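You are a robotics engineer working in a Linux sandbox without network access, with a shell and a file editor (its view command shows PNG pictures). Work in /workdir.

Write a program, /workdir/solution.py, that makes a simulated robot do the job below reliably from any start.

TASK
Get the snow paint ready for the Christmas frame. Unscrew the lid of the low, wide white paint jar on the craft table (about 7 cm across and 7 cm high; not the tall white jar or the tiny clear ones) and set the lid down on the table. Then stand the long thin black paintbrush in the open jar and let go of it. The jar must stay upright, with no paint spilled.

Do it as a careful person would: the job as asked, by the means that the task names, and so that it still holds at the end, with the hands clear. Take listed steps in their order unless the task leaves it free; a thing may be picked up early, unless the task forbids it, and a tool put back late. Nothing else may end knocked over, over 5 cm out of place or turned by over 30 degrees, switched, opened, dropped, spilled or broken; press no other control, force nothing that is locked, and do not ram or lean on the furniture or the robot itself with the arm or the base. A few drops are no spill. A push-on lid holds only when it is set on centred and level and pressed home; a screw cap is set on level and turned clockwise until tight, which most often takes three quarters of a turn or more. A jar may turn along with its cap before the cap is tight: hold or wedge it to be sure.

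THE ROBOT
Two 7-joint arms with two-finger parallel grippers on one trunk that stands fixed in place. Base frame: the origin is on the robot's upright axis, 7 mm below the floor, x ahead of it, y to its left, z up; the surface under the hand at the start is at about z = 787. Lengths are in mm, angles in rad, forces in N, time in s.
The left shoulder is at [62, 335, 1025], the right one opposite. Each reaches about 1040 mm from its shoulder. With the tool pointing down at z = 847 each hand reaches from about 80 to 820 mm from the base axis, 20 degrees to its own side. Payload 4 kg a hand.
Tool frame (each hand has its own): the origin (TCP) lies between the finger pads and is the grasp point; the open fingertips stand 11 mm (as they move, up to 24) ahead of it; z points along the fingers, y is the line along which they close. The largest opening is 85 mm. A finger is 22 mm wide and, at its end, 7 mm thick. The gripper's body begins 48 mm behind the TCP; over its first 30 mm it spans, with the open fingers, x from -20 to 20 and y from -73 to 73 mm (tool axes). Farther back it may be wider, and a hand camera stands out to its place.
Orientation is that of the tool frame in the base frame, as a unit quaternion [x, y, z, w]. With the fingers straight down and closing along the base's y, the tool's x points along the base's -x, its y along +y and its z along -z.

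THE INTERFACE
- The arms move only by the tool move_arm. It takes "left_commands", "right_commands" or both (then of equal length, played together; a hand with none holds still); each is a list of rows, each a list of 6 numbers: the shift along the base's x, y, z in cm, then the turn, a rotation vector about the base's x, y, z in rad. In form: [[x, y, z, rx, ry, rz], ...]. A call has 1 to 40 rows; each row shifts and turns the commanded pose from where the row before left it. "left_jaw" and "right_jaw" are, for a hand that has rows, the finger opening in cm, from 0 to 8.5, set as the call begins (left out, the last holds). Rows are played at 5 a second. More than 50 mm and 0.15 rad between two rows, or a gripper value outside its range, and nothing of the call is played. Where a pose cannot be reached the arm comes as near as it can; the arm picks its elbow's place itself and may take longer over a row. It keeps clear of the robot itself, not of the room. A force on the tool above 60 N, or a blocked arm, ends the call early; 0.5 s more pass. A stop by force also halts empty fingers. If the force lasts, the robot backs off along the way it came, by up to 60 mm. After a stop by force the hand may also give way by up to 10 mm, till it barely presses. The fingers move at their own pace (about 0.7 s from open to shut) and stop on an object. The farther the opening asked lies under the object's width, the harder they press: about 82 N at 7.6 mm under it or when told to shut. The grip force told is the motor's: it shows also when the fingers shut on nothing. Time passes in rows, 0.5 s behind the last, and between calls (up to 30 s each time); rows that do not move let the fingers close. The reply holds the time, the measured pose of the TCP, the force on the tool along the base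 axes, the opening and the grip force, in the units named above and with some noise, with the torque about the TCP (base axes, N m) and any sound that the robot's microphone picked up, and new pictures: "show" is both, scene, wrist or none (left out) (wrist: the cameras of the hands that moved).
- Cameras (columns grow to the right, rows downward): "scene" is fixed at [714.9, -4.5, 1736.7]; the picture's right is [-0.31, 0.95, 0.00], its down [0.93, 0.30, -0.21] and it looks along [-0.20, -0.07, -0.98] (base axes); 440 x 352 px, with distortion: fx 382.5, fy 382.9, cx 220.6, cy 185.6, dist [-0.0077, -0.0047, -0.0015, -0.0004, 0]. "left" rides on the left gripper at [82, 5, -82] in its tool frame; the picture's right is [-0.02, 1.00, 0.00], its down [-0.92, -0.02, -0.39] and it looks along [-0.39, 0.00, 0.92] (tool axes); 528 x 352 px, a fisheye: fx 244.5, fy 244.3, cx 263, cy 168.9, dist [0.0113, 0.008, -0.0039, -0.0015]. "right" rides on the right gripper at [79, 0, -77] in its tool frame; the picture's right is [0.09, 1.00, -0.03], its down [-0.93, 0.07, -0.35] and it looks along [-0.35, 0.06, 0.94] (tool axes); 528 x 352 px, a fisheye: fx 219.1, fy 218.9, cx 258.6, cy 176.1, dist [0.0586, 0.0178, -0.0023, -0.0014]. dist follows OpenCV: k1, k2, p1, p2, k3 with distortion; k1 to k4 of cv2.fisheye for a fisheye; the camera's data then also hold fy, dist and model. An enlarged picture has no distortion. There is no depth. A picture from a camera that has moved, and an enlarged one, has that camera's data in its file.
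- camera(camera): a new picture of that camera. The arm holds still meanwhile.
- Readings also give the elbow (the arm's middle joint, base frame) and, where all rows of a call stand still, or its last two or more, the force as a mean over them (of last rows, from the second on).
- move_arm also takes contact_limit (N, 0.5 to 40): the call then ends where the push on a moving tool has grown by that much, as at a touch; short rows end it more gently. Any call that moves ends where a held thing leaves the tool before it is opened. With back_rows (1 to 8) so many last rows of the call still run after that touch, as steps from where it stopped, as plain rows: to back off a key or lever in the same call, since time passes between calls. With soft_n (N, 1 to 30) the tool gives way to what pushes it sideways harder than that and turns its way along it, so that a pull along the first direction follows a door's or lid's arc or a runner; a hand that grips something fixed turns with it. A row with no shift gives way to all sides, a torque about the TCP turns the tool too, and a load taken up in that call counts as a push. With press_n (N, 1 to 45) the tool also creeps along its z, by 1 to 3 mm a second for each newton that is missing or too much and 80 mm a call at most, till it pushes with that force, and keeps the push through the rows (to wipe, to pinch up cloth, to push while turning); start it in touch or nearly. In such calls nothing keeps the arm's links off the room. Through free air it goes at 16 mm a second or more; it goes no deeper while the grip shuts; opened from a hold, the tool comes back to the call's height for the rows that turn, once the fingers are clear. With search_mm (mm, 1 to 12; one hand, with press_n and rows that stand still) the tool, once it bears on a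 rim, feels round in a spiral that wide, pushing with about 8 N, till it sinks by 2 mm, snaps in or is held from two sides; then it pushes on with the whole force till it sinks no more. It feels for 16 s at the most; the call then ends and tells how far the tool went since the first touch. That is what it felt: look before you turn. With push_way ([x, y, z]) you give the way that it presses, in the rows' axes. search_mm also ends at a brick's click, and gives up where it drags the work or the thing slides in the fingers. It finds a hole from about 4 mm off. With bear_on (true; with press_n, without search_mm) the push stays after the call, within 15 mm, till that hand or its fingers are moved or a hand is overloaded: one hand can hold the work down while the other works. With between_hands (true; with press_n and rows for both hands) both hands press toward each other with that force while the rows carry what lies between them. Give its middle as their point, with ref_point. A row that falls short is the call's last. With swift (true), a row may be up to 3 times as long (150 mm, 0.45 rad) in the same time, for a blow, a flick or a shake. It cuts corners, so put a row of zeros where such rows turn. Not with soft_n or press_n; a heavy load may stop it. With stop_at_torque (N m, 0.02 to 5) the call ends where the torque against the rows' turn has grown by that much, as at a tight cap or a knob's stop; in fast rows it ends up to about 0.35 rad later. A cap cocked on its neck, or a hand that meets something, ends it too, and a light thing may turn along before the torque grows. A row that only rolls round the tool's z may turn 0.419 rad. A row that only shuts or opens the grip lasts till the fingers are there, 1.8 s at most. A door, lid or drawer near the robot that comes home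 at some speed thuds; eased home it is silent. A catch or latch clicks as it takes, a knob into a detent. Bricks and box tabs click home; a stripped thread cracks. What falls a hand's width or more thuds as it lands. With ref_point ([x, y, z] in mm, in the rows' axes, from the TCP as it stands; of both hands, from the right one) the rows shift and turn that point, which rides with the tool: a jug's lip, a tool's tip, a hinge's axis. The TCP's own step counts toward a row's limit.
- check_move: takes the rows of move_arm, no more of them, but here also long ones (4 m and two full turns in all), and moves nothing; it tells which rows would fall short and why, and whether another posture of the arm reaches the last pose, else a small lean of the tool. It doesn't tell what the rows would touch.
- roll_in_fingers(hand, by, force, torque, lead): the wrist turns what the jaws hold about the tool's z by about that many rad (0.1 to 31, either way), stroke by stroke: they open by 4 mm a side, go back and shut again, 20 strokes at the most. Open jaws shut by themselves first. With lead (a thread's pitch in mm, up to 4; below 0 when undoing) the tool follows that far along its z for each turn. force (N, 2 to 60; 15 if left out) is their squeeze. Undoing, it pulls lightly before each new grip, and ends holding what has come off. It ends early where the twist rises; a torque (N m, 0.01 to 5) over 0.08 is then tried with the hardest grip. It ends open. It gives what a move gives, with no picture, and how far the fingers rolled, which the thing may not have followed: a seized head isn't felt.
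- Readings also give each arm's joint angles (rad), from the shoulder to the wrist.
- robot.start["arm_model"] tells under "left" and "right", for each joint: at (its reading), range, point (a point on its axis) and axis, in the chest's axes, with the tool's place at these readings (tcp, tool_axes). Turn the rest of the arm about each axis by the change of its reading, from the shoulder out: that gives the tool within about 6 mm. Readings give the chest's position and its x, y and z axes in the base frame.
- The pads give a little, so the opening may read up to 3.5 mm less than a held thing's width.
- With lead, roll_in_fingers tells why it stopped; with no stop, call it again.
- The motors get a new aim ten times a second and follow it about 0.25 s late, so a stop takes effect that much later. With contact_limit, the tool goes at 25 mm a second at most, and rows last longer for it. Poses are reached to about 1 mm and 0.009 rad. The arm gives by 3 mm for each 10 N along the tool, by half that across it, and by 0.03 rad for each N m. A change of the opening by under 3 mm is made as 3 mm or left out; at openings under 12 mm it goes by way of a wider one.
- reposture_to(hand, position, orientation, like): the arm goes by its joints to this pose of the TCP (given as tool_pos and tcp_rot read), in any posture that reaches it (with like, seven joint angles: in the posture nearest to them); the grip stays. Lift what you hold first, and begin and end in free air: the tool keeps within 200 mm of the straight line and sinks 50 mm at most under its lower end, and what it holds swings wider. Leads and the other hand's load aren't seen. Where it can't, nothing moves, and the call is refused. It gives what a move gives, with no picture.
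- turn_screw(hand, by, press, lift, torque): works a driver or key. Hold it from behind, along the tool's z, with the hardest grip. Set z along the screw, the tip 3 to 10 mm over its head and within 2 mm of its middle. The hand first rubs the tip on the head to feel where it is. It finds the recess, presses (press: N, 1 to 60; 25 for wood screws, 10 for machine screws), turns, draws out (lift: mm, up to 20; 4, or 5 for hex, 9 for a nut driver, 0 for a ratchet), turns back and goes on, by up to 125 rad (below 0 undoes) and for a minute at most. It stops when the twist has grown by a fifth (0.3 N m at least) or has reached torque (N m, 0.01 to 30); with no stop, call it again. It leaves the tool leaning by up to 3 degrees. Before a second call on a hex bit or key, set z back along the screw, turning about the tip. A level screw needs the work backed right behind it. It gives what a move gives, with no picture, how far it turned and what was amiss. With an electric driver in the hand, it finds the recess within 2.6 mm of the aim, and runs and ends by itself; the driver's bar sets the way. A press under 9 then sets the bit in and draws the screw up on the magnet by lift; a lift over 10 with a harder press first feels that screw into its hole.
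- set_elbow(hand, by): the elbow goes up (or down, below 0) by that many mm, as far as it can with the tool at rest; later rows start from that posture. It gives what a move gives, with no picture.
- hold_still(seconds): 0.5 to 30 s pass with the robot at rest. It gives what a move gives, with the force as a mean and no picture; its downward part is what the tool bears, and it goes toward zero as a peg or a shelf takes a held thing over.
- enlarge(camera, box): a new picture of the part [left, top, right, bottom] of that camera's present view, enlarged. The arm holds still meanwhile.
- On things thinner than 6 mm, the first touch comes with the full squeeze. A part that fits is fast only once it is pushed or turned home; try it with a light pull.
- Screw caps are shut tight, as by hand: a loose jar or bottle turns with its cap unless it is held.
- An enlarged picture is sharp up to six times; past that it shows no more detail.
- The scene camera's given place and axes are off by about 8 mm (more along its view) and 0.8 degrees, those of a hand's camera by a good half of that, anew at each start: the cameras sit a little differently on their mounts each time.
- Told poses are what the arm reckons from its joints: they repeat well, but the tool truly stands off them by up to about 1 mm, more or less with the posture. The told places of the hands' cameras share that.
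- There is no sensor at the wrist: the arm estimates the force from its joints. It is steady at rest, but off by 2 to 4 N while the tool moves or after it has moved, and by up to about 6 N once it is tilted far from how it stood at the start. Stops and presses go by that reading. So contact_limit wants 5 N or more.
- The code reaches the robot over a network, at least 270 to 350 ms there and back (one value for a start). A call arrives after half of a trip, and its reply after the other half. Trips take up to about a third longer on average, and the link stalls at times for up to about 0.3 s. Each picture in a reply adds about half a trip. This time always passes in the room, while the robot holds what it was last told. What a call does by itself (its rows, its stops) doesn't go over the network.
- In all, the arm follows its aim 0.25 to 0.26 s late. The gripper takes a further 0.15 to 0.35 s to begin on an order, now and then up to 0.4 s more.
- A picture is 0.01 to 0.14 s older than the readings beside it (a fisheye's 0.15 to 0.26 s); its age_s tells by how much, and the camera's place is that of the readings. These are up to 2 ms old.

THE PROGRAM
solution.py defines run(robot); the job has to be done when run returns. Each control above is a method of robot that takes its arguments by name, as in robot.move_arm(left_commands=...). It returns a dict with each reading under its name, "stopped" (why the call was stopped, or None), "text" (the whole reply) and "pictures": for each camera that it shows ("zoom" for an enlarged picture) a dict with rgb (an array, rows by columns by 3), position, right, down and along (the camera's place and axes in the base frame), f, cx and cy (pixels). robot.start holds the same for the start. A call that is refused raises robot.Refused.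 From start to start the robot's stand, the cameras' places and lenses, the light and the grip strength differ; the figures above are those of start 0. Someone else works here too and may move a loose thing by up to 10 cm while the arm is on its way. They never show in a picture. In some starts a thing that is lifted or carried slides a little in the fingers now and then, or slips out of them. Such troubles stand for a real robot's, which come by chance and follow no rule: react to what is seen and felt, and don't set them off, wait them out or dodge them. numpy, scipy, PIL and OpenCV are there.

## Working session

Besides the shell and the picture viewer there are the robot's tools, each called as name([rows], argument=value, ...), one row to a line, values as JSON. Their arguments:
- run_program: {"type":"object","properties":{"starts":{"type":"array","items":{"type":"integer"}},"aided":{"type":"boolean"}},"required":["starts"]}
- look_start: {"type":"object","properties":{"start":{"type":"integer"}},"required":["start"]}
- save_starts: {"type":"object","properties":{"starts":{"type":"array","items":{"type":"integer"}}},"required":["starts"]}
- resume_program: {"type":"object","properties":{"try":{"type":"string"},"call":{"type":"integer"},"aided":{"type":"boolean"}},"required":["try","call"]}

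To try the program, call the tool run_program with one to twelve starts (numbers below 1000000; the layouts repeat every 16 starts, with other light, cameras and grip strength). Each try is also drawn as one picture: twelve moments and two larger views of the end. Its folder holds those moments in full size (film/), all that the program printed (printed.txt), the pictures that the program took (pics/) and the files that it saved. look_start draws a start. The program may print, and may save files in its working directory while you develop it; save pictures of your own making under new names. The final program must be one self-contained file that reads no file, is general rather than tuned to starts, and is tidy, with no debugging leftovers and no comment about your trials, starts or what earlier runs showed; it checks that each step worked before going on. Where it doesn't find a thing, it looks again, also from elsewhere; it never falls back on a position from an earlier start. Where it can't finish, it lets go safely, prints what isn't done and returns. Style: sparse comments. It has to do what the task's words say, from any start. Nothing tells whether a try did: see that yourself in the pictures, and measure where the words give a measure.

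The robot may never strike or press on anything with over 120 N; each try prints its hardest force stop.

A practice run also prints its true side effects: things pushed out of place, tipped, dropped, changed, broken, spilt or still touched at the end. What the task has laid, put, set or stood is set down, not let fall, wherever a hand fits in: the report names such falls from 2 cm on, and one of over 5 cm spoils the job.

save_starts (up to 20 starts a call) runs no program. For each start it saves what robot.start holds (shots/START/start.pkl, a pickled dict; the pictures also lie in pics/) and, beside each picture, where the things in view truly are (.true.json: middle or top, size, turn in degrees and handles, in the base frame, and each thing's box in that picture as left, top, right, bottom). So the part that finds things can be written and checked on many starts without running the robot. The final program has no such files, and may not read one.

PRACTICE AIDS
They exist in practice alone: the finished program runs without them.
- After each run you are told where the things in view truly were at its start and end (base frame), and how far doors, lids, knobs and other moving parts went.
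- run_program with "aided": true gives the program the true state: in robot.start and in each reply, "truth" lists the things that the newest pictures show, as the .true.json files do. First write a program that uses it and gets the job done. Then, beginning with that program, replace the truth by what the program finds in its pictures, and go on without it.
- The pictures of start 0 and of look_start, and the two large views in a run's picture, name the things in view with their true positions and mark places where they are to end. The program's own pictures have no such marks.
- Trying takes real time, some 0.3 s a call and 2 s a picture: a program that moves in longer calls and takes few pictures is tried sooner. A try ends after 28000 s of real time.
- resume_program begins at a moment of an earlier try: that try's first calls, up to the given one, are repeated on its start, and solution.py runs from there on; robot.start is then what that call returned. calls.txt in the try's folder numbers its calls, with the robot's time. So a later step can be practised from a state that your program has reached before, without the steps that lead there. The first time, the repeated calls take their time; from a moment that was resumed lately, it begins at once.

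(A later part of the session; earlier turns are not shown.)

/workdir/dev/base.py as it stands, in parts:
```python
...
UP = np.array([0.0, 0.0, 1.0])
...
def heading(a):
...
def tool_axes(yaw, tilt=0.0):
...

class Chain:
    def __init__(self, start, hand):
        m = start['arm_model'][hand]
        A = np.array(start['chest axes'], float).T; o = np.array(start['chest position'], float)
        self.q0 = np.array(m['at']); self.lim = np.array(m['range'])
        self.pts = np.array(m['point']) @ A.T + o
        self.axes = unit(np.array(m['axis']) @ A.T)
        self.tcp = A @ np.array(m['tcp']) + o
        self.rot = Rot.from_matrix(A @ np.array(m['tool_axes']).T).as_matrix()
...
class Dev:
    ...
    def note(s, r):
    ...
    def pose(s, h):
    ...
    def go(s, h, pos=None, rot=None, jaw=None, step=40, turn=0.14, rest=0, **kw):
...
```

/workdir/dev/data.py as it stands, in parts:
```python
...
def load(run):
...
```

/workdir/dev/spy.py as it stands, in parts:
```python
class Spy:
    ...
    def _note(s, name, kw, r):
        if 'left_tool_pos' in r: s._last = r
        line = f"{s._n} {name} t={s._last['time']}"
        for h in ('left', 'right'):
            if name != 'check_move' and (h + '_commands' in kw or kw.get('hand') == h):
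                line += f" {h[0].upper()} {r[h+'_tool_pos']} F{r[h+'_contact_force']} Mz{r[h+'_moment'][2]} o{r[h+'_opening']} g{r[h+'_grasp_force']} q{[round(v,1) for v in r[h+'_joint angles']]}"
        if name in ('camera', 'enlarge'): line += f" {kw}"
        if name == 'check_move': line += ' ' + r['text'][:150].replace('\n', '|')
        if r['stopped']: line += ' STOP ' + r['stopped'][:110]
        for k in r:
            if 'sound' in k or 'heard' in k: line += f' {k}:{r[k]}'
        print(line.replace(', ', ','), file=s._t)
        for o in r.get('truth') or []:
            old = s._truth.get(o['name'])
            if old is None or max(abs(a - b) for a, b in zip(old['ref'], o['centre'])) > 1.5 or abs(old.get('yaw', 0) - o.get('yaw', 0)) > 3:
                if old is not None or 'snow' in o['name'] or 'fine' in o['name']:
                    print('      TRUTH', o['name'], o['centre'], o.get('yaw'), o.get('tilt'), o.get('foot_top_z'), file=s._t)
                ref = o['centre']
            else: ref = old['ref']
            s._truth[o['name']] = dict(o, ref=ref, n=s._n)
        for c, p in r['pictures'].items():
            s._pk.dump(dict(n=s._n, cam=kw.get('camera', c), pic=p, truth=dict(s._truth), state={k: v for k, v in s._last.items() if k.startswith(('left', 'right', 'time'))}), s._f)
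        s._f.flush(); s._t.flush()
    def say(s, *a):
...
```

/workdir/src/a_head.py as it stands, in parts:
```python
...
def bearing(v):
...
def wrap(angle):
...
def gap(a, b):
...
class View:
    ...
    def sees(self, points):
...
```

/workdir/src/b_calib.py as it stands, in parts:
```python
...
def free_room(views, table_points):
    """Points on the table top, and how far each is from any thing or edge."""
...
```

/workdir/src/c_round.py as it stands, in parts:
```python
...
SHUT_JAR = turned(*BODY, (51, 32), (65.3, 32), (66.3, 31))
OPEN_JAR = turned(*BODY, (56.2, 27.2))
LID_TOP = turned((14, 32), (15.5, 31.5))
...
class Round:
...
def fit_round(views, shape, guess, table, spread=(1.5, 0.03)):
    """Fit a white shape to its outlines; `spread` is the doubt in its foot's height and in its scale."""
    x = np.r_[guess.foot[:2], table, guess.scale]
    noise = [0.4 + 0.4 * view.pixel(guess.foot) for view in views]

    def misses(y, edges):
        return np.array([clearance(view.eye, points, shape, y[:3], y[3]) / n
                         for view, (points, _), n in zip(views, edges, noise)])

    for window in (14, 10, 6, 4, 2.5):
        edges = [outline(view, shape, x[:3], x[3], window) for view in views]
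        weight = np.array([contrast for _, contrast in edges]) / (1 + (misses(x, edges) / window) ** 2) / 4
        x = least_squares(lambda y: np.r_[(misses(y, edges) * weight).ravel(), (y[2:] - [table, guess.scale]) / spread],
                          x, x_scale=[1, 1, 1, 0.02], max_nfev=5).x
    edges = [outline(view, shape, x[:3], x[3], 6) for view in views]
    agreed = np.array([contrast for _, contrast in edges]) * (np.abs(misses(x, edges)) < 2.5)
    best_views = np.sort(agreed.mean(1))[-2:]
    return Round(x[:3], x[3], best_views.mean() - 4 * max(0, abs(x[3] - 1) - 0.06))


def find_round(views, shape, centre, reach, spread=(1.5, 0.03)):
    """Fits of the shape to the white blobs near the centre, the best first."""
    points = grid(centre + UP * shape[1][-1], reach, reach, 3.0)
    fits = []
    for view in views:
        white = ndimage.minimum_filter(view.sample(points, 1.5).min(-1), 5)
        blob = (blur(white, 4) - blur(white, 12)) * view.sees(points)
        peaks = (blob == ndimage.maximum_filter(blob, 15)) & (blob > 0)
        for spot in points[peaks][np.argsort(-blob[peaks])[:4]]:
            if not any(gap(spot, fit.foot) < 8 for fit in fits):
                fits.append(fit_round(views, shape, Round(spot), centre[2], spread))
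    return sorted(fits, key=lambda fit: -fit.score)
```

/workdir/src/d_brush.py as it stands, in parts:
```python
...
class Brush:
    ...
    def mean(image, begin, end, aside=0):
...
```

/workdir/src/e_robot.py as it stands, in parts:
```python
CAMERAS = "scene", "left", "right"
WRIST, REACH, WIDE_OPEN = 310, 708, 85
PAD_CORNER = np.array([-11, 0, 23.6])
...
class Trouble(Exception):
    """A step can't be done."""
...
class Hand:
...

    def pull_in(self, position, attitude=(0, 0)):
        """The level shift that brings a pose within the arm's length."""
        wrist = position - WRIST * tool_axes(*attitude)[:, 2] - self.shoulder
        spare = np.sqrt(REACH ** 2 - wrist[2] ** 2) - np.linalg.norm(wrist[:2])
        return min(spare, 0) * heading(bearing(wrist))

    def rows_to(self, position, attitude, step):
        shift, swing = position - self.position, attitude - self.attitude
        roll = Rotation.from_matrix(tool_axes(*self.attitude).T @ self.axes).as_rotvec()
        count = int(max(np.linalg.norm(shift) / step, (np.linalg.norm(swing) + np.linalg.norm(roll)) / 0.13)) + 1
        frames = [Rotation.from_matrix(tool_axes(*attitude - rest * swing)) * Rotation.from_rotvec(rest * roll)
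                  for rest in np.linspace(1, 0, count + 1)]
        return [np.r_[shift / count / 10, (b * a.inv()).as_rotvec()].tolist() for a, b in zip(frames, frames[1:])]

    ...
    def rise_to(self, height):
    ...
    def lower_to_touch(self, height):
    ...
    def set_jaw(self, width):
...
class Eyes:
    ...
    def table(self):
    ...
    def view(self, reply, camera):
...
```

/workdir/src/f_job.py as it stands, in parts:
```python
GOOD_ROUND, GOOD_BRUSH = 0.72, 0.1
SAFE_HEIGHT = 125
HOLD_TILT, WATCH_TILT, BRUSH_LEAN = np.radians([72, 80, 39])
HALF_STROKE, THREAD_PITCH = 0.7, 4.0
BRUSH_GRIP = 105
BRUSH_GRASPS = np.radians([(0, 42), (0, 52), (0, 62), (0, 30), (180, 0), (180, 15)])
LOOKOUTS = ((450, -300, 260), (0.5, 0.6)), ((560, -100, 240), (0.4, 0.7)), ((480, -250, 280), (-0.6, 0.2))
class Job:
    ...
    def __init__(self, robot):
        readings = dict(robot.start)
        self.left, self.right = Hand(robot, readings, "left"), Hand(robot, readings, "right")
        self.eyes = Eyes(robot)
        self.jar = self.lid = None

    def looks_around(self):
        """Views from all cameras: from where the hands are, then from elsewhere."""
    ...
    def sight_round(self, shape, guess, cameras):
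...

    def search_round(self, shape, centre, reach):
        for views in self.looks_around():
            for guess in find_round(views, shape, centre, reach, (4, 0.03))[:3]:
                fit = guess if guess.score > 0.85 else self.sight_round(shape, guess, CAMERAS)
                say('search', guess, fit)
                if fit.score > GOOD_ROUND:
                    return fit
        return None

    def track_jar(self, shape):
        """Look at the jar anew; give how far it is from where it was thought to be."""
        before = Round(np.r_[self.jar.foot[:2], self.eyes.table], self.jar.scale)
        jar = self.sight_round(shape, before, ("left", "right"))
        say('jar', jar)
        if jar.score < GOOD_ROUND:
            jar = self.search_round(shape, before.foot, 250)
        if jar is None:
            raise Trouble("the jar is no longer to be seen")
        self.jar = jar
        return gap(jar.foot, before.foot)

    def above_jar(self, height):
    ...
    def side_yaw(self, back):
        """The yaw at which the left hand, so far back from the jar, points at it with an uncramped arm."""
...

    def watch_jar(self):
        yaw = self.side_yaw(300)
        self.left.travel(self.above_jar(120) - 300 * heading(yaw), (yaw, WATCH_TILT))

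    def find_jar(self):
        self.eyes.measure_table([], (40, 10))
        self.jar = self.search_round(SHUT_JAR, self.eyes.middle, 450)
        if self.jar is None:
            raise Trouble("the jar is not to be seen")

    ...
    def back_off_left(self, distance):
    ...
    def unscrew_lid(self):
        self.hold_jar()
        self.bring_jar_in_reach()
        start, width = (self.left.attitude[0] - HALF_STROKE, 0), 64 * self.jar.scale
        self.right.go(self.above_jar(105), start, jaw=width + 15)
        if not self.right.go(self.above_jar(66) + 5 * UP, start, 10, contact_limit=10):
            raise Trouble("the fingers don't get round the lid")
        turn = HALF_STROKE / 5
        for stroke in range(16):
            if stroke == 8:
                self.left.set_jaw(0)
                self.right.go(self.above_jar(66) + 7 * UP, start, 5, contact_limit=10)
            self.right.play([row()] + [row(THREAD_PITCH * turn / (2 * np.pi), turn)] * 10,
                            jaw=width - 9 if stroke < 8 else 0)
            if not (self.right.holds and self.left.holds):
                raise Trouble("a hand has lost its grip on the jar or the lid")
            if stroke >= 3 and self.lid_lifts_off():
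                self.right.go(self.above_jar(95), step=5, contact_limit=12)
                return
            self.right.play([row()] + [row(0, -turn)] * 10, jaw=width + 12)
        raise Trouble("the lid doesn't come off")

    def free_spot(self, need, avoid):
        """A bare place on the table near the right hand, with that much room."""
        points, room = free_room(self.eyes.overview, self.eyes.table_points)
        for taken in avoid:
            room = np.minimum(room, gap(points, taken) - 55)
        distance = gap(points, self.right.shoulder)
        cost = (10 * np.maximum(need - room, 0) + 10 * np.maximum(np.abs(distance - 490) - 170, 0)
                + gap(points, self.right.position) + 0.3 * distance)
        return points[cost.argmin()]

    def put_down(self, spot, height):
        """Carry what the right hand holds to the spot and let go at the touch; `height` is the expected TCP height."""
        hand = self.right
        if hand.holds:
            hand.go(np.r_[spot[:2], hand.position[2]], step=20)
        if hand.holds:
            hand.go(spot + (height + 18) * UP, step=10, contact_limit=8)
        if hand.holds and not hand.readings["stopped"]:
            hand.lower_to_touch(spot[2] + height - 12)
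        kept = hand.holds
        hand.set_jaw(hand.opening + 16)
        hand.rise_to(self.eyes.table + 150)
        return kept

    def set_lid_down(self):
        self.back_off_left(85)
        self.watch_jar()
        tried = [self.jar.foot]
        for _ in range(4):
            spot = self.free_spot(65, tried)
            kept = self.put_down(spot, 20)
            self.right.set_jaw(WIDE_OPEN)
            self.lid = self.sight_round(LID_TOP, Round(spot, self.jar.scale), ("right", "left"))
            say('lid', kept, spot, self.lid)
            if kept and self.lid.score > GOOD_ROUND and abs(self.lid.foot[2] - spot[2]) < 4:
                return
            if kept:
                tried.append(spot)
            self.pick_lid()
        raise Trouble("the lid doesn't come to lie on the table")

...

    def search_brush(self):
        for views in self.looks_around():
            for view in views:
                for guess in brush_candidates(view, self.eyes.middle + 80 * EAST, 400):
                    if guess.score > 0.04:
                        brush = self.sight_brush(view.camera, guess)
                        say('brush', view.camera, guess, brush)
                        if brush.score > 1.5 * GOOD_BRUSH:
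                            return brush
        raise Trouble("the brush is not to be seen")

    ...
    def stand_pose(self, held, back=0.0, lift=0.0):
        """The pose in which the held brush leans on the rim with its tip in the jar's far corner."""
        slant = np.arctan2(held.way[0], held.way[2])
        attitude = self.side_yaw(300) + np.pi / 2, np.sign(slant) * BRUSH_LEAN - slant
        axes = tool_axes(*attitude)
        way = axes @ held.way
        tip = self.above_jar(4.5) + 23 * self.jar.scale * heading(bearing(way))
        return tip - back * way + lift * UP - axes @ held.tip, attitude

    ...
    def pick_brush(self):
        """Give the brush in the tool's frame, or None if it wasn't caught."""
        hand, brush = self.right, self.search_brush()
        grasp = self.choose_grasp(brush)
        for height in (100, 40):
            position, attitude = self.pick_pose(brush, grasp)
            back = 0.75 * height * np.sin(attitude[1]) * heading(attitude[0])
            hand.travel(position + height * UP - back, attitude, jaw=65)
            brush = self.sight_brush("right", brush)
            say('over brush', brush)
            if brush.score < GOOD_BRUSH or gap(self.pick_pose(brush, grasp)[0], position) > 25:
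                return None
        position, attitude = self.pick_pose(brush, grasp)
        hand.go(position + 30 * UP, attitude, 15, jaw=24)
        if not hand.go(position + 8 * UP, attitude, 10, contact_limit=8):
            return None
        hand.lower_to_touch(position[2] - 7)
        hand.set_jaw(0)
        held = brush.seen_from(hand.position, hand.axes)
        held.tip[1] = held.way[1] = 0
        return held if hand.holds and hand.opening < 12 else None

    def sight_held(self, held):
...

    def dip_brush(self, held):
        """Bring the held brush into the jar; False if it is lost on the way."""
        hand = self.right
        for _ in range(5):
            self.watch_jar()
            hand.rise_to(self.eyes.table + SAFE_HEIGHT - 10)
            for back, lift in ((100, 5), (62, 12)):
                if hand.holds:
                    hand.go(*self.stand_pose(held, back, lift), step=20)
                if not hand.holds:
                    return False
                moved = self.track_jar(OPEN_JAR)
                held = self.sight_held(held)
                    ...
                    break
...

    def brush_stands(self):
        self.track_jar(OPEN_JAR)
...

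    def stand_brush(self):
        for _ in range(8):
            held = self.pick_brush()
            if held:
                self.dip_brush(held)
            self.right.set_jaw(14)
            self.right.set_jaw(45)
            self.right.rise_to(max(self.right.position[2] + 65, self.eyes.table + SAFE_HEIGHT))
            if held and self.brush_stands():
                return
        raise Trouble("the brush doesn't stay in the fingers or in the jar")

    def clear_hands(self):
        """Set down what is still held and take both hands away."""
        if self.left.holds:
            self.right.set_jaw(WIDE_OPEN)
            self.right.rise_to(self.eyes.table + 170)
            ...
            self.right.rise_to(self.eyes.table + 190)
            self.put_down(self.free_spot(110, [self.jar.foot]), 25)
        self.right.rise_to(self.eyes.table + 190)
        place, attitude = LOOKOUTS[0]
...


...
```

View /workdir/v/a.png

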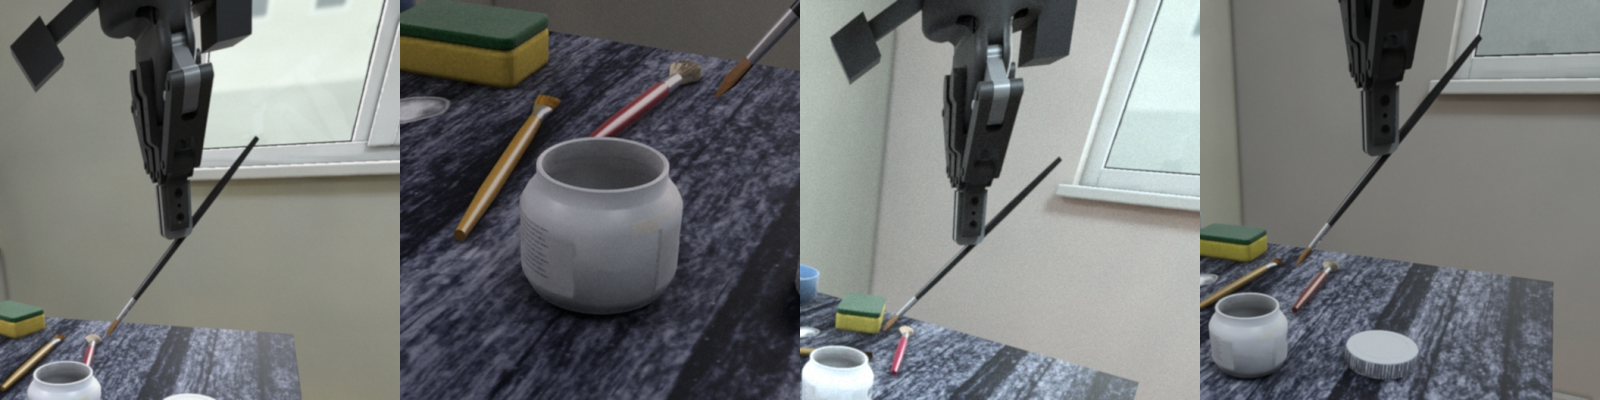

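```bash
cd /workdir && cat dev/base.py > solution.py && cat >> solution.py <<'EOF'
def run(robot):
    d = Dev(robot)
    def rep(tag):
        d.note(robot.camera(camera='left')); d.note(robot.camera(camera='right'))
        o = d.truth['fine paintbrush']
        print(tag, d.last['right_opening'], np.round(np.array(o['centre']) - d.last['right_tool_pos'], 1), o['foot_top_z'], d.last['stopped'])
    rep('start')
    for k in range(3):
        d.note(robot.move_arm(right_commands=[[0, 0, 4.9, 0, 0, 0], [0, 0, 4.9, 0, 0, 0], [0, 0, -4.9, 0, 0, 0], [0, 0, -4.9, 0, 0, 0]] * 5))
        rep('shake')
    d.note(robot.hold_still(seconds=20)); rep('rest')
EOF
```

```text
(no output)
```

resume_program(try="015_start23", call=71, aided=true)

```text
start 23: the program ran to its end; ended at 187 s after 14 calls; force stops 0; side effects: none; picture: runs/016_start23/film.png
truly, at the start (base frame, mm): snow paint jar middle [574.0, -53.0, 815.0], turned -81.0 degrees; fine paintbrush middle [762.0, 177.0, 790.0], turned 25.0 degrees; snow paint jar lid middle [574.0, -53.0, 845.0], turned -81.0 degrees; soft dusting brush middle [644.0, -252.0, 792.0], turned -89.0 degrees; flat paintbrush middle [675.0, -146.0, 792.0], turned -74.0 degrees; clear wrapper middle [698.0, 196.0, 792.0], its own corners [[664.0, 198.0, 787.0], [672.0, 175.0, 787.0], [731.0, 200.0, 787.0], [726.0, 214.0, 788.0]], 72% lying open
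truly, at the end (base frame, mm): snow paint jar middle [573.0, -54.0, 815.0], turned -81.0 degrees; fine paintbrush middle [774.0, 182.0, 790.0], turned 21.0 degrees; clear wrapper middle [698.0, 196.0, 792.0], its own corners [[664.0, 198.0, 787.0], [672.0, 175.0, 787.0], [730.0, 200.0, 787.0], [726.0, 215.0, 788.0]], 72% lying open; paste spatula middle [790.0, 121.0, 794.0], turned -145.0 degrees; small sorting dish middle [762.0, -24.0, 800.0], turned -129.0 degrees; holly leaf middle [934.0, 168.0, 789.0], turned -88.0 degrees; Christmas frame middle [812.0, 351.0, 801.0], turned -84.0 degrees; craft glue tube middle [933.0, 104.0, 796.0], turned 94.0 degrees; small pine cone middle [948.0, 135.0, 796.0], turned -88.0 degrees; green word label middle [970.0, 127.0, 788.0], turned 43.0 degrees; wooden stirring stick middle [978.0, 154.0, 789.0], turned -142.0 degrees; pine needle pick middle [973.0, 76.0, 789.0], turned -30.0 degrees; black pencil middle [989.0, 171.0, 790.0], turned -148.0 degrees; plywood plaque middle [992.0, 120.0, 788.0], turned 92.0 degrees; snow flake jar middle [975.0, 313.0, 807.0], turned -88.0 degrees; wooden nutcracker shape middle [1012.0, 155.0, 788.0], turned -1.0 degrees
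start 6.5 [ 21.4  11.  -21.6] [877.0, 884.0] None
shake 6.5 [ 22.5  10.5 -26.2] [875.0, 886.0] None
shake 0.0 [  33.8   15.6 -148.9] [786.0, 794.0] stopped in row 20 (right hand): the held thing left the tool; the commanded pose is now the measured one
shake 0.0 [  33.9   15.4 -149.8] [786.0, 794.0] None
rest 0.0 [  33.8   15.6 -148.9] [786.0, 794.0] None
```

```bash
cd /workdir && cat dev/base.py > solution.py && cat >> solution.py <<'EOF'
def run(robot):
    d = Dev(robot)
    def rep(tag):
        d.note(robot.camera(camera='left')); d.note(robot.camera(camera='right'))
        o = d.truth['fine paintbrush']
        print(tag, d.last['right_opening'], np.round(np.array(o['centre']) - d.last['right_tool_pos'], 1), o['foot_top_z'], d.last['stopped'])
        return d.last['right_opening'] > 2
    rep('start')
    for k in range(2):
        d.note(robot.hold_still(seconds=25)); rep('rest')
    for k in range(4):
        d.note(robot.move_arm(right_commands=[[0, 0, 4.9, 0, 0, 0], [0, 0, 4.9, 0, 0, 0], [0, 0, -4.9, 0, 0, 0], [0, 0, -4.9, 0, 0, 0]] * 5))
        if not rep('shake'): break
EOF
```

```text
(no output)
```

resume_program(try="015_start31", call=71, aided=true)

```text
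start 31: the program ran to its end; ended at 212 s after 17 calls; force stops 0; side effects: none; picture: runs/017_start31/film.png
truly, at the start (base frame, mm): snow paint jar middle [598.0, -105.0, 814.0], turned -111.0 degrees; fine paintbrush middle [778.0, 113.0, 789.0], turned 21.0 degrees; soft dusting brush middle [589.0, -228.0, 791.0], turned -127.0 degrees; snow paint jar lid middle [598.0, -105.0, 844.0], turned -111.0 degrees; flat paintbrush middle [676.0, -234.0, 790.0], turned -84.0 degrees; sponge middle [773.0, -334.0, 802.0]
truly, at the end (base frame, mm): snow paint jar middle [597.0, -107.0, 814.0], turned -112.0 degrees; fine paintbrush middle [777.0, 120.0, 789.0], turned 22.0 degrees; clear wrapper middle [716.0, 136.0, 791.0], its own corners [[682.0, 141.0, 786.0], [688.0, 117.0, 786.0], [748.0, 138.0, 786.0], [745.0, 153.0, 786.0]], 73% lying open; paste spatula middle [802.0, 56.0, 793.0], turned -149.0 degrees; snow paint jar lid middle [528.0, -8.0, 793.0], turned -63.0 degrees; small sorting dish middle [798.0, -88.0, 798.0], turned -122.0 degrees; Christmas frame middle [841.0, 283.0, 800.0], turned -88.0 degrees; holly leaf middle [949.0, 92.0, 788.0], turned -92.0 degrees; craft glue tube middle [943.0, 28.0, 795.0], turned 86.0 degrees; small pine cone middle [961.0, 58.0, 795.0], turned -92.0 degrees; green word label middle [982.0, 48.0, 787.0], turned 39.0 degrees; wooden stirring stick middle [992.0, 74.0, 788.0], turned -147.0 degrees; black pencil middle [1005.0, 90.0, 789.0], turned -152.0 degrees; plywood plaque middle [1003.0, 40.0, 786.0], turned 88.0 degrees; snow flake jar middle [1000.0, 233.0, 805.0], turned -92.0 degrees; wooden nutcracker shape middle [1026.0, 73.0, 786.0], turned -5.0 degrees
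start 6.5 [ 24.2   9.5 -20.3] [875.0, 883.0] None
rest 6.5 [ 24.4   9.2 -20.2] [875.0, 883.0] None
rest 6.5 [ 24.4   9.2 -20.2] [875.0, 883.0] None
shake 6.5 [ 23.9   9.  -21.9] [872.0, 883.0] None
shake 6.5 [ 24.3   9.3 -24.2] [868.0, 883.0] None
shake 0.0 [  23.3   15.3 -192.1] [784.0, 793.0] stopped in row 11 (right hand): the held thing left the tool; the commanded pose is now the measured one
```

resume_program(try="015_start29", call=71, aided=true)

```text
start 29: the program ran to its end; ended at 210 s after 14 calls; force stops 0; side effects: none; picture: runs/018_start29/film.png
truly, at the start (base frame, mm): snow paint jar middle [562.0, -90.0, 814.0], turned -87.0 degrees; fine paintbrush middle [764.0, 95.0, 789.0], turned 21.0 degrees; snow paint jar lid middle [562.0, -90.0, 844.0], turned -87.0 degrees; clear wrapper middle [701.0, 118.0, 791.0], its own corners [[667.0, 123.0, 786.0], [674.0, 99.0, 786.0], [734.0, 120.0, 786.0], [730.0, 135.0, 787.0]], 72% lying open; soft dusting brush middle [605.0, -251.0, 791.0], turned -104.0 degrees; paste spatula middle [787.0, 37.0, 793.0], turned -148.0 degrees; fox card middle [673.0, 379.0, 787.0], turned -90.0 degrees
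truly, at the end (base frame, mm): snow paint jar middle [562.0, -91.0, 814.0], turned -88.0 degrees; fine paintbrush middle [759.0, 97.0, 789.0], turned 23.0 degrees; clear wrapper middle [701.0, 118.0, 791.0], its own corners [[667.0, 123.0, 786.0], [674.0, 99.0, 786.0], [734.0, 120.0, 786.0], [730.0, 135.0, 787.0]], 73% lying open; paste spatula middle [787.0, 37.0, 793.0], turned -148.0 degrees; Christmas frame middle [826.0, 265.0, 800.0], turned -88.0 degrees; holly leaf middle [935.0, 74.0, 788.0], turned -92.0 degrees; craft glue tube middle [928.0, 10.0, 795.0], turned -89.0 degrees; small sorting dish middle [792.0, -119.0, 799.0], turned -53.0 degrees; small pine cone middle [946.0, 40.0, 795.0], turned -92.0 degrees; green word label middle [967.0, 30.0, 787.0], turned 39.0 degrees; wooden stirring stick middle [977.0, 56.0, 788.0], turned -146.0 degrees; black pencil middle [990.0, 73.0, 789.0], turned -152.0 degrees; fox card middle [673.0, 379.0, 787.0], turned -90.0 degrees; plywood plaque middle [989.0, 22.0, 787.0], turned 88.0 degrees; snow flake jar middle [985.0, 215.0, 806.0], turned -92.0 degrees; cream berry bunch middle [986.0, -40.0, 791.0], turned -91.0 degrees
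start 6.5 [ 23.5   9.  -23. ] [875.0, 883.0] None
rest 6.5 [ 23.6   9.  -22.2] [875.0, 883.0] None
rest 6.5 [ 23.6   9.  -22.2] [875.0, 883.0] None
shake 6.5 [ 22.9   9.  -24.4] [872.0, 883.0] None
shake 0.0 [  19.2    9.8 -195.9] [785.0, 793.0] stopped in row 19 (right hand): the held thing left the tool; the commanded pose is now the measured one
```

```bash
cd /workdir && sed -n '55,72p' runs/015_start31/calls.txt | cut -c1-100; cat > dev/e7.py <<'EOF'
def run(robot):
    Dev.show = lambda s, h: None
    d = Dev(robot)
    def brush():
        d.note(robot.camera(camera='left')); d.note(robot.camera(camera='right'))
        o = d.truth['fine paintbrush']; return np.array(o['centre']), np.radians(o['yaw']), o
    brush(); tz = 786
    for grip, tilt, jaw in TESTS:
        B, yb, o = brush(); R = tool_axes(yb, np.radians(tilt))
        G = B + (90 - grip) * heading(yb); G[2] = tz
        P = G - R @ np.array([-11 if tilt > 12 else 0, 0, 23.6])
        d.go('right', P + 60 * UP, R, jaw=24); d.go('right', P + 8 * UP, R, step=20)
        d.go('right', P - 7 * UP, R, step=2, contact_limit=6); d.jaw('right', jaw)
        z = d.pose('right')[0][2] - P[2]
        d.go('right', P + 25 * UP, step=10)
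        d.go('right', np.r_[HOME, P[2] + 25], tool_axes(1.0, np.radians(tilt)), step=15, turn=0.08)
        out = []
        for k in range(6):
            B, yb, o = brush()
            if d.last['right_opening'] < jaw + 1: out.append('LOST'); break
            out.append(f"{B[2] - d.last['right_tool_pos'][2]:.0f}/{o['foot_top_z'][1] - o['foot_top_z'][0]:.0f}")
            if k < 5: d.note(robot.move_arm(right_commands=[[0, 0, 4.9, 0, 0, 0], [0, 0, 4.9, 0, 0, 0], [0, 0, -4.9, 0, 0, 0], [0, 0, -4.9, 0, 0, 0]] * 7))
        print(grip, tilt, jaw, f'z {z:.1f}', d.last['right_grasp_force'], *out)
        d.go('right', np.r_[HOME, P[2] + 4], step=10); d.jaw('right', 40); d.go('right', np.r_[HOME, P[2] + 60])
EOF
(cat dev/base.py; echo "HOME=[450,-200]; TESTS=[(108,42,0),(92,42,0),(85,42,0),(92,30,0),(92,20,0),(92,0,0),(108,0,0),(92,42,3),(92,60,0)]"; sed 's/P + 25 \* UP, step=10/P + 75 * UP, step=10/; s/d.go(.right., np.r_\[HOME, P\[2\] + 25\], tool_axes(1.0, np.radians(tilt)), step=15, turn=0.08)/d.go("right", np.r_[HOME, P[2] + 75], tool_axes(1.0, np.radians(tilt)), step=15, turn=0.08); d.go("right", np.r_[HOME, P[2] + 25], step=10)/' dev/e7.py) > solution.py
```

```text
55 115.6 s camera
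56 116.0 s camera
57 116.5 s camera
58 123.6 s camera
59 124.0 s enlarge
60 124.9 s check_move
61 127.3 s move_arm
62 127.6 s camera
63 128.0 s enlarge
64 129.9 s move_arm
65 130.2 s camera
66 132.6 s move_arm
67 134.2 s move_arm
68 136.8 s move_arm
69 138.4 s move_arm
70 139.4 s move_arm
71 141.6 s move_arm
72 146.0 s move_arm
```

resume_program(try="015_start31", call=60, aided=true)

```text
start 31: the program ran to its end; ended at 491 s after 212 calls; force stops 0; side effects: none; picture: runs/019_start31/film.png
truly, at the start (base frame, mm): snow paint jar middle [598.0, -105.0, 814.0], turned -111.0 degrees; fine paintbrush middle [778.0, 113.0, 789.0], turned 21.0 degrees; soft dusting brush middle [589.0, -228.0, 791.0], turned -127.0 degrees; snow paint jar lid middle [598.0, -105.0, 844.0], turned -111.0 degrees; flat paintbrush middle [676.0, -234.0, 790.0], turned -84.0 degrees; sponge middle [773.0, -334.0, 802.0]
truly, at the end (base frame, mm): snow paint jar middle [597.0, -107.0, 814.0], turned -112.0 degrees; fine paintbrush middle [444.0, -176.0, 789.0], turned 58.0 degrees; soft dusting brush middle [589.0, -228.0, 791.0], turned -127.0 degrees; snow paint jar lid middle [528.0, -8.0, 793.0], turned -63.0 degrees; flat paintbrush middle [676.0, -234.0, 790.0], turned -84.0 degrees; clear wrapper middle [716.0, 136.0, 791.0], its own corners [[682.0, 141.0, 786.0], [688.0, 117.0, 786.0], [748.0, 138.0, 786.0], [745.0, 153.0, 786.0]], 73% lying open; paste spatula middle [802.0, 56.0, 793.0], turned -149.0 degrees; sponge middle [773.0, -334.0, 802.0]; small sorting dish middle [798.0, -88.0, 798.0], turned -122.0 degrees; Christmas frame middle [841.0, 283.0, 800.0], turned -88.0 degrees; paper deer cutout middle [766.0, 446.0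, 786.0], turned 21.0 degrees; frosted paper sprig middle [743.0, 465.0, 786.0], turned 44.0 degrees; fox card middle [729.0, 485.0, 786.0], turned 127.0 degrees
108 42 0 z -1.8 37.6 -23/13 LOST
92 42 0 z -0.8 40.2 -21/12 -23/11 -24/11 -24/11 LOST
85 42 0 z -1.1 41.1 -22/10 -24/13 -24/13 LOST
92 30 0 z -1.1 41.0 -22/8 -24/9 LOST
92 20 0 z -1.0 40.5 -22/10 -25/12 LOST
92 0 0 z -0.7 40.7 -20/9 -21/9 -23/10 LOST
108 0 0 z -0.6 50.0 -20/9 -19/9 -18/8 -18/9 -19/8 -18/9
92 42 3 z -0.8 18.5 -23/8 -24/9 -24/9 -24/9 -25/9 -24/9
92 60 0 z -1.0 41.8 -18/9 -20/10 -21/11 LOST
```

```bash
cd /workdir && sed -i 's/^HOME=.*/HOME=[450,-200]; TESTS=[(92,42,3),(108,42,3),(98,42,3),(92,42,4),(92,42,1.5),(92,42,0),(85,42,3),(92,55,3),(92,30,3),(92,0,3),(92,42,3),(92,42,4),(92,42,1.5)]/' solution.py
```

```text
(no output)
```

resume_program(try="015_start31", call=60, aided=true)

```text
start 31: the program ran to its end; ended at 630 s after 289 calls; force stops 0; side effects: none; picture: runs/020_start31/film.png
truly, at the start (base frame, mm): snow paint jar middle [598.0, -105.0, 814.0], turned -111.0 degrees; fine paintbrush middle [778.0, 113.0, 789.0], turned 21.0 degrees; soft dusting brush middle [589.0, -228.0, 791.0], turned -127.0 degrees; snow paint jar lid middle [598.0, -105.0, 844.0], turned -111.0 degrees; flat paintbrush middle [676.0, -234.0, 790.0], turned -84.0 degrees; sponge middle [773.0, -334.0, 802.0]
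truly, at the end (base frame, mm): snow paint jar middle [597.0, -107.0, 814.0], turned -112.0 degrees; fine paintbrush middle [468.0, -196.0, 789.0], turned 58.0 degrees; soft dusting brush middle [589.0, -228.0, 791.0], turned -127.0 degrees; snow paint jar lid middle [528.0, -8.0, 793.0], turned -63.0 degrees; flat paintbrush middle [676.0, -234.0, 790.0], turned -84.0 degrees; clear wrapper middle [716.0, 136.0, 791.0], its own corners [[682.0, 142.0, 786.0], [688.0, 117.0, 786.0], [748.0, 138.0, 786.0], [745.0, 153.0, 786.0]], 72% lying open; paste spatula middle [802.0, 56.0, 793.0], turned -149.0 degrees; sponge middle [773.0, -334.0, 802.0]; small sorting dish middle [798.0, -88.0, 798.0], turned -122.0 degrees; Christmas frame middle [841.0, 283.0, 800.0], turned -88.0 degrees; paper deer cutout middle [766.0, 446.0, 786.0], turned 21.0 degrees; frosted paper sprig middle [743.0, 465.0, 786.0], turned 44.0 degrees; fox card middle [729.0, 485.0, 786.0], turned 127.0 degrees
92 42 3 z -1.9 0.0 -21/11 -23/11 LOST
108 42 3 z -0.9 0.0 -22/10 -24/15 LOST
98 42 3 z -1.1 0.0 -22/9 -24/11 LOST
92 42 4 z -1.0 0.0 -22/11 LOST
92 42 1.5 z -0.9 36.2 -22/9 -24/9 LOST
92 42 0 z -0.8 40.5 -21/9 -22/8 LOST
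85 42 3 z -1.0 0.1 -21/8 -24/11 -25/15 LOST
92 55 3 z -0.6 0.0 -20/10 -22/10 -22/10 LOST
92 30 3 z -0.8 0.1 -23/8 LOST
92 0 3 z -0.6 24.3 -21/8 -20/7 -19/8 -19/7 -20/8 -18/8
92 42 3 z -0.9 0.1 -21/9 -21/10 -23/10 -24/10 -24/10 LOST
92 42 4 z -1.2 0.1 -21/10 -23/11 -24/11 -25/10 LOST
92 42 1.5 z -0.9 38.5 -22/9 -23/11 -24/10 LOST
```

```bash
cd /workdir && cat dev/base.py > solution.py && cat >> solution.py <<'EOF'
def run(robot):
    d = Dev(robot)
    for k in range(9):
        d.note(robot.move_arm(right_commands=[[0, 0, 1.5, 0, 0, 0]], show='wrist'))
        o = d.truth['fine paintbrush']
        print(d.last['time'], d.last['right_opening'], np.round(np.array(o['centre']) - d.last['right_tool_pos'], 1), o['foot_top_z'], d.last['stopped'])
        if d.last['right_opening'] < 2: break
EOF
```

```text
(no output)
```

resume_program(try="015_start30", call=70, aided=true)

```text
start 30: the program ran to its end; ended at 141 s after 3 calls; force stops 0; side effects: none; picture: runs/021_start30/film.png
truly, at the start (base frame, mm): snow paint jar middle [621.0, -170.0, 804.0], turned -88.0 degrees; fine paintbrush middle [803.0, 22.0, 779.0], turned 19.0 degrees; snow paint jar lid middle [621.0, -170.0, 834.0], turned -88.0 degrees; soft dusting brush middle [624.0, -372.0, 781.0], turned -88.0 degrees; flat paintbrush middle [714.0, -349.0, 780.0], turned -97.0 degrees; clear wrapper middle [741.0, 47.0, 781.0], its own corners [[707.0, 53.0, 776.0], [713.0, 29.0, 776.0], [774.0, 48.0, 776.0], [770.0, 63.0, 776.0]], 72% lying open; small sorting dish middle [821.0, -237.0, 788.0], turned -79.0 degrees; sponge middle [788.0, -458.0, 792.0]
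truly, at the end (base frame, mm): snow paint jar middle [620.0, -171.0, 804.0], turned -88.0 degrees; fine paintbrush middle [800.0, 22.0, 779.0], turned 20.0 degrees; clear wrapper middle [741.0, 47.0, 781.0], its own corners [[707.0, 53.0, 776.0], [713.0, 29.0, 776.0], [774.0, 48.0, 776.0], [770.0, 63.0, 776.0]], 73% lying open; paste spatula middle [824.0, -36.0, 783.0], turned -150.0 degrees; holly leaf middle [973.0, -5.0, 778.0], turned -94.0 degrees; Christmas frame middle [871.0, 189.0, 790.0], turned -90.0 degrees; craft glue tube middle [965.0, -69.0, 785.0], turned 87.0 degrees; small pine cone middle [983.0, -39.0, 785.0], turned -94.0 degrees; green word label middle [1004.0, -50.0, 777.0], turned 37.0 degrees; wooden stirring stick middle [1015.0, -24.0, 778.0], turned -148.0 degrees; pine needle pick middle [1002.0, -101.0, 777.0], turned -36.0 degrees; small sorting dish middle [821.0, -237.0, 788.0], turned -79.0 degrees; black pencil middle [1028.0, -9.0, 779.0], turned -154.0 degrees; plywood plaque middle [1025.0, -59.0, 777.0], turned 86.0 degrees; white star middle [1048.0, -9.0, 777.0], turned -122.0 degrees; wooden nutcracker shape middle [1049.0, -27.0, 777.0], turned -7.0 degrees
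138.3 6.3 [ 23.4   8.1 -22.7] [789.0, 797.0] None
139.5 6.3 [ 23.4   7.3 -22.2] [805.0, 813.0] None
140.8 0.0 [ 21.1   5.6 -62.4] [777.0, 792.0] None
```

```bash
cd /workdir && python3 - <<'EOF'
import pickle
st=pickle.load(open('shots/0/start.pkl','rb')); print(st['arm_model']['right']['range'])
p='src/c_round.py'; s=open(p).read()
s=s.replace('''    best_views = np.sort(agreed.mean(1))[-2:]
    return Round(x[:3], x[3], best_views.mean() - 4 * max(0, abs(x[3] - 1) - 0.06))
''','''    seen = np.array([view.sees(points).mean() for view, (points, _) in zip(views, edges)])
    best_views = sorted(agreed[seen > 0.6].mean(1) / seen[seen > 0.6])[-2:] or [0]
    return Round(x[:3], x[3], np.mean(best_views) - 4 * max(0, abs(x[3] - 1) - 0.06))
''')
s=s.replace('np.argsort(-blob[peaks])[:4]','np.argsort(-blob[peaks])[:7]')
open(p,'w').write(s)

p='src/e_robot.py'; s=open(p).read()
s=s.replace('WRIST, REACH, WIDE_OPEN = 310, 708, 85','WRIST, WIDE_OPEN = 310, 85\nARM_SPAN = np.array([245, 708])')
a=s.index('    def pull_in'); b=s.index('    def rows_to')
s=s[:a]+'''    def into_reach(self, position, attitude=(0, 0)):
        """The level shift that makes a pose neither too near for the arm nor too far."""
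        wrist = position - WRIST * tool_axes(*attitude)[:, 2] - self.shoulder
        distance, limits = np.linalg.norm(wrist[:2]), np.sqrt(np.maximum(ARM_SPAN ** 2 - wrist[2] ** 2, 0))
        return (np.clip(distance, *limits) - distance) * heading(bearing(wrist))

'''+s[b:]
open(p,'w').write(s)

p='src/f_job.py'; s=open(p).read().replace('pull_in','into_reach')
s=s.replace('BRUSH_GRIP = 105','BRUSH_GRIP = 94')
s=s.replace('[(0, 42), (0, 52), (0, 62), (0, 30), (180, 0), (180, 15)]','[(0, 42), (0, 36), (0, 50), (0, 30), (0, 60), (0, 22), (180, 0), (180, 15)]')
s=s.replace('self.right.go(self.above_jar(95), step=5','self.right.go(self.above_jar(92), step=5')
a=s.index('    def free_spot'); b=s.index('    def search_brush')
s=s[:a]+'''    def free_spot(self, need, avoid):
        """A bare place near the right hand with that much room, off the jar and the brush's way to it."""
        points, room = free_room(self.eyes.overview, self.eyes.table_points)
        way, side = heading(self.stand_yaw()), heading(self.stand_yaw() + np.pi / 2)
        lane = [self.jar.foot - back * way + aside * side for back in (0, 90, 180) for aside in (0, 100, 200, 300)]
        for taken in lane + avoid:
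            room = np.minimum(room, gap(points, taken) - 20)
        room = np.minimum(room, gap(points, self.jar.foot) - 55)
        strain = np.maximum(np.abs(gap(points, self.right.shoulder) - 490) - 170, 0)
        return points[(10 * (np.maximum(need - room, 0) + strain) + gap(points, self.right.position)).argmin()]

    def lower_onto(self, spot):
        """Carry what the right hand holds over the spot and down until it touches."""
        hand = self.right
        if hand.holds and hand.go(np.r_[spot[:2], hand.position[2]], step=25):
            if hand.go(spot + 36 * UP, step=10, contact_limit=8):
                hand.lower_to_touch(spot[2] + 10)

    def set_lid_down(self):
        hand, uneven = self.right, []
        self.back_off_left(85)
        self.watch_jar()
        for _ in range(8):
            if not hand.holds:
                self.pick_lid()
            spot = self.free_spot(62, uneven)
            self.lower_onto(spot)
            if not hand.holds:
                continue
            if hand.position[2] > spot[2] + 26 and len(uneven) < 2:
                uneven.append(spot)
                hand.rise_to(spot[2] + 92)
                continue
            hand.set_jaw(hand.opening + 16)
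            hand.rise_to(spot[2] + 150)
            lid = self.sight_round(LID_TOP, Round(spot, self.jar.scale), ("right", "scene", "left"))
            say('lid', spot, lid)
            if lid.score > GOOD_ROUND and abs(lid.foot[2] - spot[2]) < 4:
                return
        raise Trouble("the lid doesn't come to lie on the table")

    def pick_lid(self):
        """Take up a lid that has slipped, from the jar's neck or from the table."""
        hand = self.right
        hand.rise_to(self.eyes.table + 170)
        hand.set_jaw(WIDE_OPEN)
        lid = self.search_round(LID_TOP, [(self.above_jar(55), 60), (self.jar.foot, 400)])
        if lid is None:
            raise Trouble("the lid is not to be seen")
        yaw = wrap(2 * bearing(lid.foot - self.jar.foot)) / 2 if 40 < gap(lid.foot, self.jar.foot) < 130 else 0
        above = np.r_[lid.foot[:2], self.eyes.table + 150]
        hand.go(above + hand.into_reach(above), (yaw, 0))
        lid = max(lid, self.sight_round(LID_TOP, lid, CAMERAS), key=lambda fit: fit.score)
        say('pick lid', lid)
        hand.go(lid.foot + 65 * UP, (yaw, 0), 20, jaw=64 * self.jar.scale + 17)
        hand.go(lid.foot + 20.5 * UP, (yaw, 0), 10, contact_limit=8)
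        hand.set_jaw(64 * self.jar.scale - 9)
        hand.rise_to(self.eyes.table + 92)

'''+s[b:]
s=s.replace('''    def search_round(self, shape, centre, reach):
        for views in self.looks_around():
            for guess in find_round(views, shape, centre, reach, (4, 0.03))[:3]:
''','''    def search_round(self, shape, regions):
        for views in self.looks_around():
            guesses = [guess for centre, reach in regions for guess in find_round(views, shape, centre, reach)]
            for guess in sorted(guesses, key=lambda fit: -fit.score)[:3]:
''')
s=s.replace('self.search_round(shape, before.foot, 250)','self.search_round(shape, [(before.foot, 200)])')
s=s.replace('self.search_round(SHUT_JAR, self.eyes.middle, 450)','self.search_round(SHUT_JAR, [(self.eyes.middle, 450)])')
s=s.replace('self.jar = self.lid = None','self.jar = None')
s=s.replace('''    def watch_jar(self):''','''    def stand_yaw(self):
        """The brush comes in across the left camera's line of sight."""
        return self.side_yaw(300) + np.pi / 2

    def watch_jar(self):''')
s=s.replace('attitude = self.side_yaw(300) + np.pi / 2, np.sign','attitude = self.stand_yaw(), np.sign')
a=s.index('        hand.go(position + 30 * UP, attitude, 15, jaw=24)'); b=s.index('        hand.set_jaw(0)')
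s=s[:a]+'''        hand.go(position + 30 * UP, attitude, 15, jaw=24)
        if hand.go(position + 8 * UP, attitude, 10, contact_limit=8):
            hand.lower_to_touch(position[2] - 7)
'''+s[b:]
a=s.index('    def dip_brush'); b=s.index('    def brush_stands')
s=s[:a]+'''    def carry_brush(self, held):
        """Lift the brush and take it past the jar, not over it."""
        hand = self.right
        hand.rise_to(self.eyes.table + 105)
        way = heading(self.stand_yaw())
        beyond = (hand.position - self.stand_pose(held, *HOVER)[0]) @ way
        if hand.holds and beyond > 60 and held.way[0] > 0:
            hand.go(hand.position - (beyond - 30) * way, step=30)

    def dip_brush(self, held):
        """Bring the held brush into the jar; False if it is lost on the way."""
        hand = self.right
        for _ in range(6):
            if hand.holds:
                hand.go(*self.stand_pose(held, *HOVER), step=25)
            if not hand.holds:
                return False
            if self.track_jar(OPEN_JAR) > 10:
                self.watch_jar()
                continue
            held = self.sight_held(held)
            for back, lift in ((64, 10), (0, 0)):
                position, attitude = self.stand_pose(held, back, lift)
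                if not hand.go(position, attitude, 5, contact_limit=6):
                    break
            if not hand.holds or np.linalg.norm(hand.position - self.stand_pose(held)[0]) < 10:
                return True
            hand.go(*self.stand_pose(held, 75, 12), step=10)
        raise Trouble("the brush doesn't go into the jar")

'''+s[b:]
a=s.index('    def stand_brush'); b=s.index('    def clear_hands')
s=s[:a]+'''    def stand_brush(self):
        hand = self.right
        for _ in range(12):
            held = self.pick_brush()
            if held:
                self.carry_brush(held)
            dipped = held and self.dip_brush(held)
            if dipped:
                hand.set_jaw(14)
            hand.set_jaw(max(hand.opening + 5, 45 if dipped else 24))
            hand.rise_to(max(hand.position[2] + 70, self.eyes.table + 150))
            if dipped and self.brush_stands():
                return
        raise Trouble("the brush doesn't stay in the fingers or in the jar")

'''+s[b:]
s=s.replace('''            self.put_down(self.free_spot(110, [self.jar.foot]), 25)
''','''            self.lower_onto(self.free_spot(70, []))
            self.right.set_jaw(self.right.opening + 16)
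''').replace('SAFE_HEIGHT = 125\n','HOVER = 100, 5\n')
open(p,'w').write(s)
p='src/c_round.py'; s=open(p).read()
s=s.replace('def find_round(views, shape, centre, reach, spread=(1.5, 0.03)):','def find_round(views, shape, centre, reach):').replace('centre[2], spread))','centre[2], (4, 0.03)))').replace('    return sorted(fits, key=lambda fit: -fit.score)','    return fits').replace('near the centre, the best first','near the centre')
open(p,'w').write(s)
EOF
cat > dev/inject.py <<'EOF'

# development only: forced drops at random moments of a carry
class Dropper:
    def __init__(s, robot):
        s._r = robot; s.start = robot.start; s.Refused = robot.Refused; s.jaw = 8.5; s.last = robot.start
        s.rng = np.random.default_rng(int(robot.start['pictures']['scene']['f'] * 1000) + SEED)
        s.left = {'lid': list(s.rng.uniform(*LID_AT, 2)), 'brush': list(s.rng.uniform(*BRUSH_AT, 1)) + list(s.rng.uniform(60, 260, 1))}; s.gone = 0
    def __getattr__(s, name): return getattr(s._r, name)
    def move_arm(s, **kw):
        rows = kw.get('right_commands'); o = s.last['right_opening']
        if 'right_jaw' in kw: s.jaw = kw['right_jaw']; s.gone = 0
        elif rows and o > s.jaw * 10 + 2 and s.last['left_opening'] > 80:
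            what = s.left['lid' if o > 40 else 'brush']
            for k, r in enumerate(rows):
                n = np.linalg.norm(r[:3]) * 10
                if what and s.gone + n > what[0]:
                    f = (what.pop(0) - s.gone) / n
                    s._r.move_arm(**dict(kw, right_commands=rows[:k] + [[v * f for v in r]]))
                    s._r.move_arm(right_commands=[[0] * 6] * 2, right_jaw=o / 10 + 1)
                    s.last = dict(s._r.move_arm(right_commands=[[0] * 6], right_jaw=s.jaw), stopped='FORCED DROP')
                    return s.last
                s.gone += n
        s.last = s._r.move_arm(**kw); return s.last
_run2 = run
def run(robot): _run2(Dropper(robot))
EOF
echo "SEED=1; LID_AT=(0,70); BRUSH_AT=(150,600)" > dev/cfg.py
sed -i "s/if old is not None or 'snow' in o\['name'\] or 'fine' in o\['name'\]:/if (old is not None and 'leaf' not in o['name']) or 'snow paint' in o['name'] or 'fine' in o['name']:/" dev/spy.py
python3 dev/build.py dev dev/cfg.py dev/inject.py
```

```text
[[-3.05433, 3.05433], [-2.19911, 2.19911], [-3.05433, 3.05433], [0.03491, 2.53073], [-3.05433, 3.05433], [-2.04204, 2.04204], [-3.05433, 3.05433]]
946 lines
```

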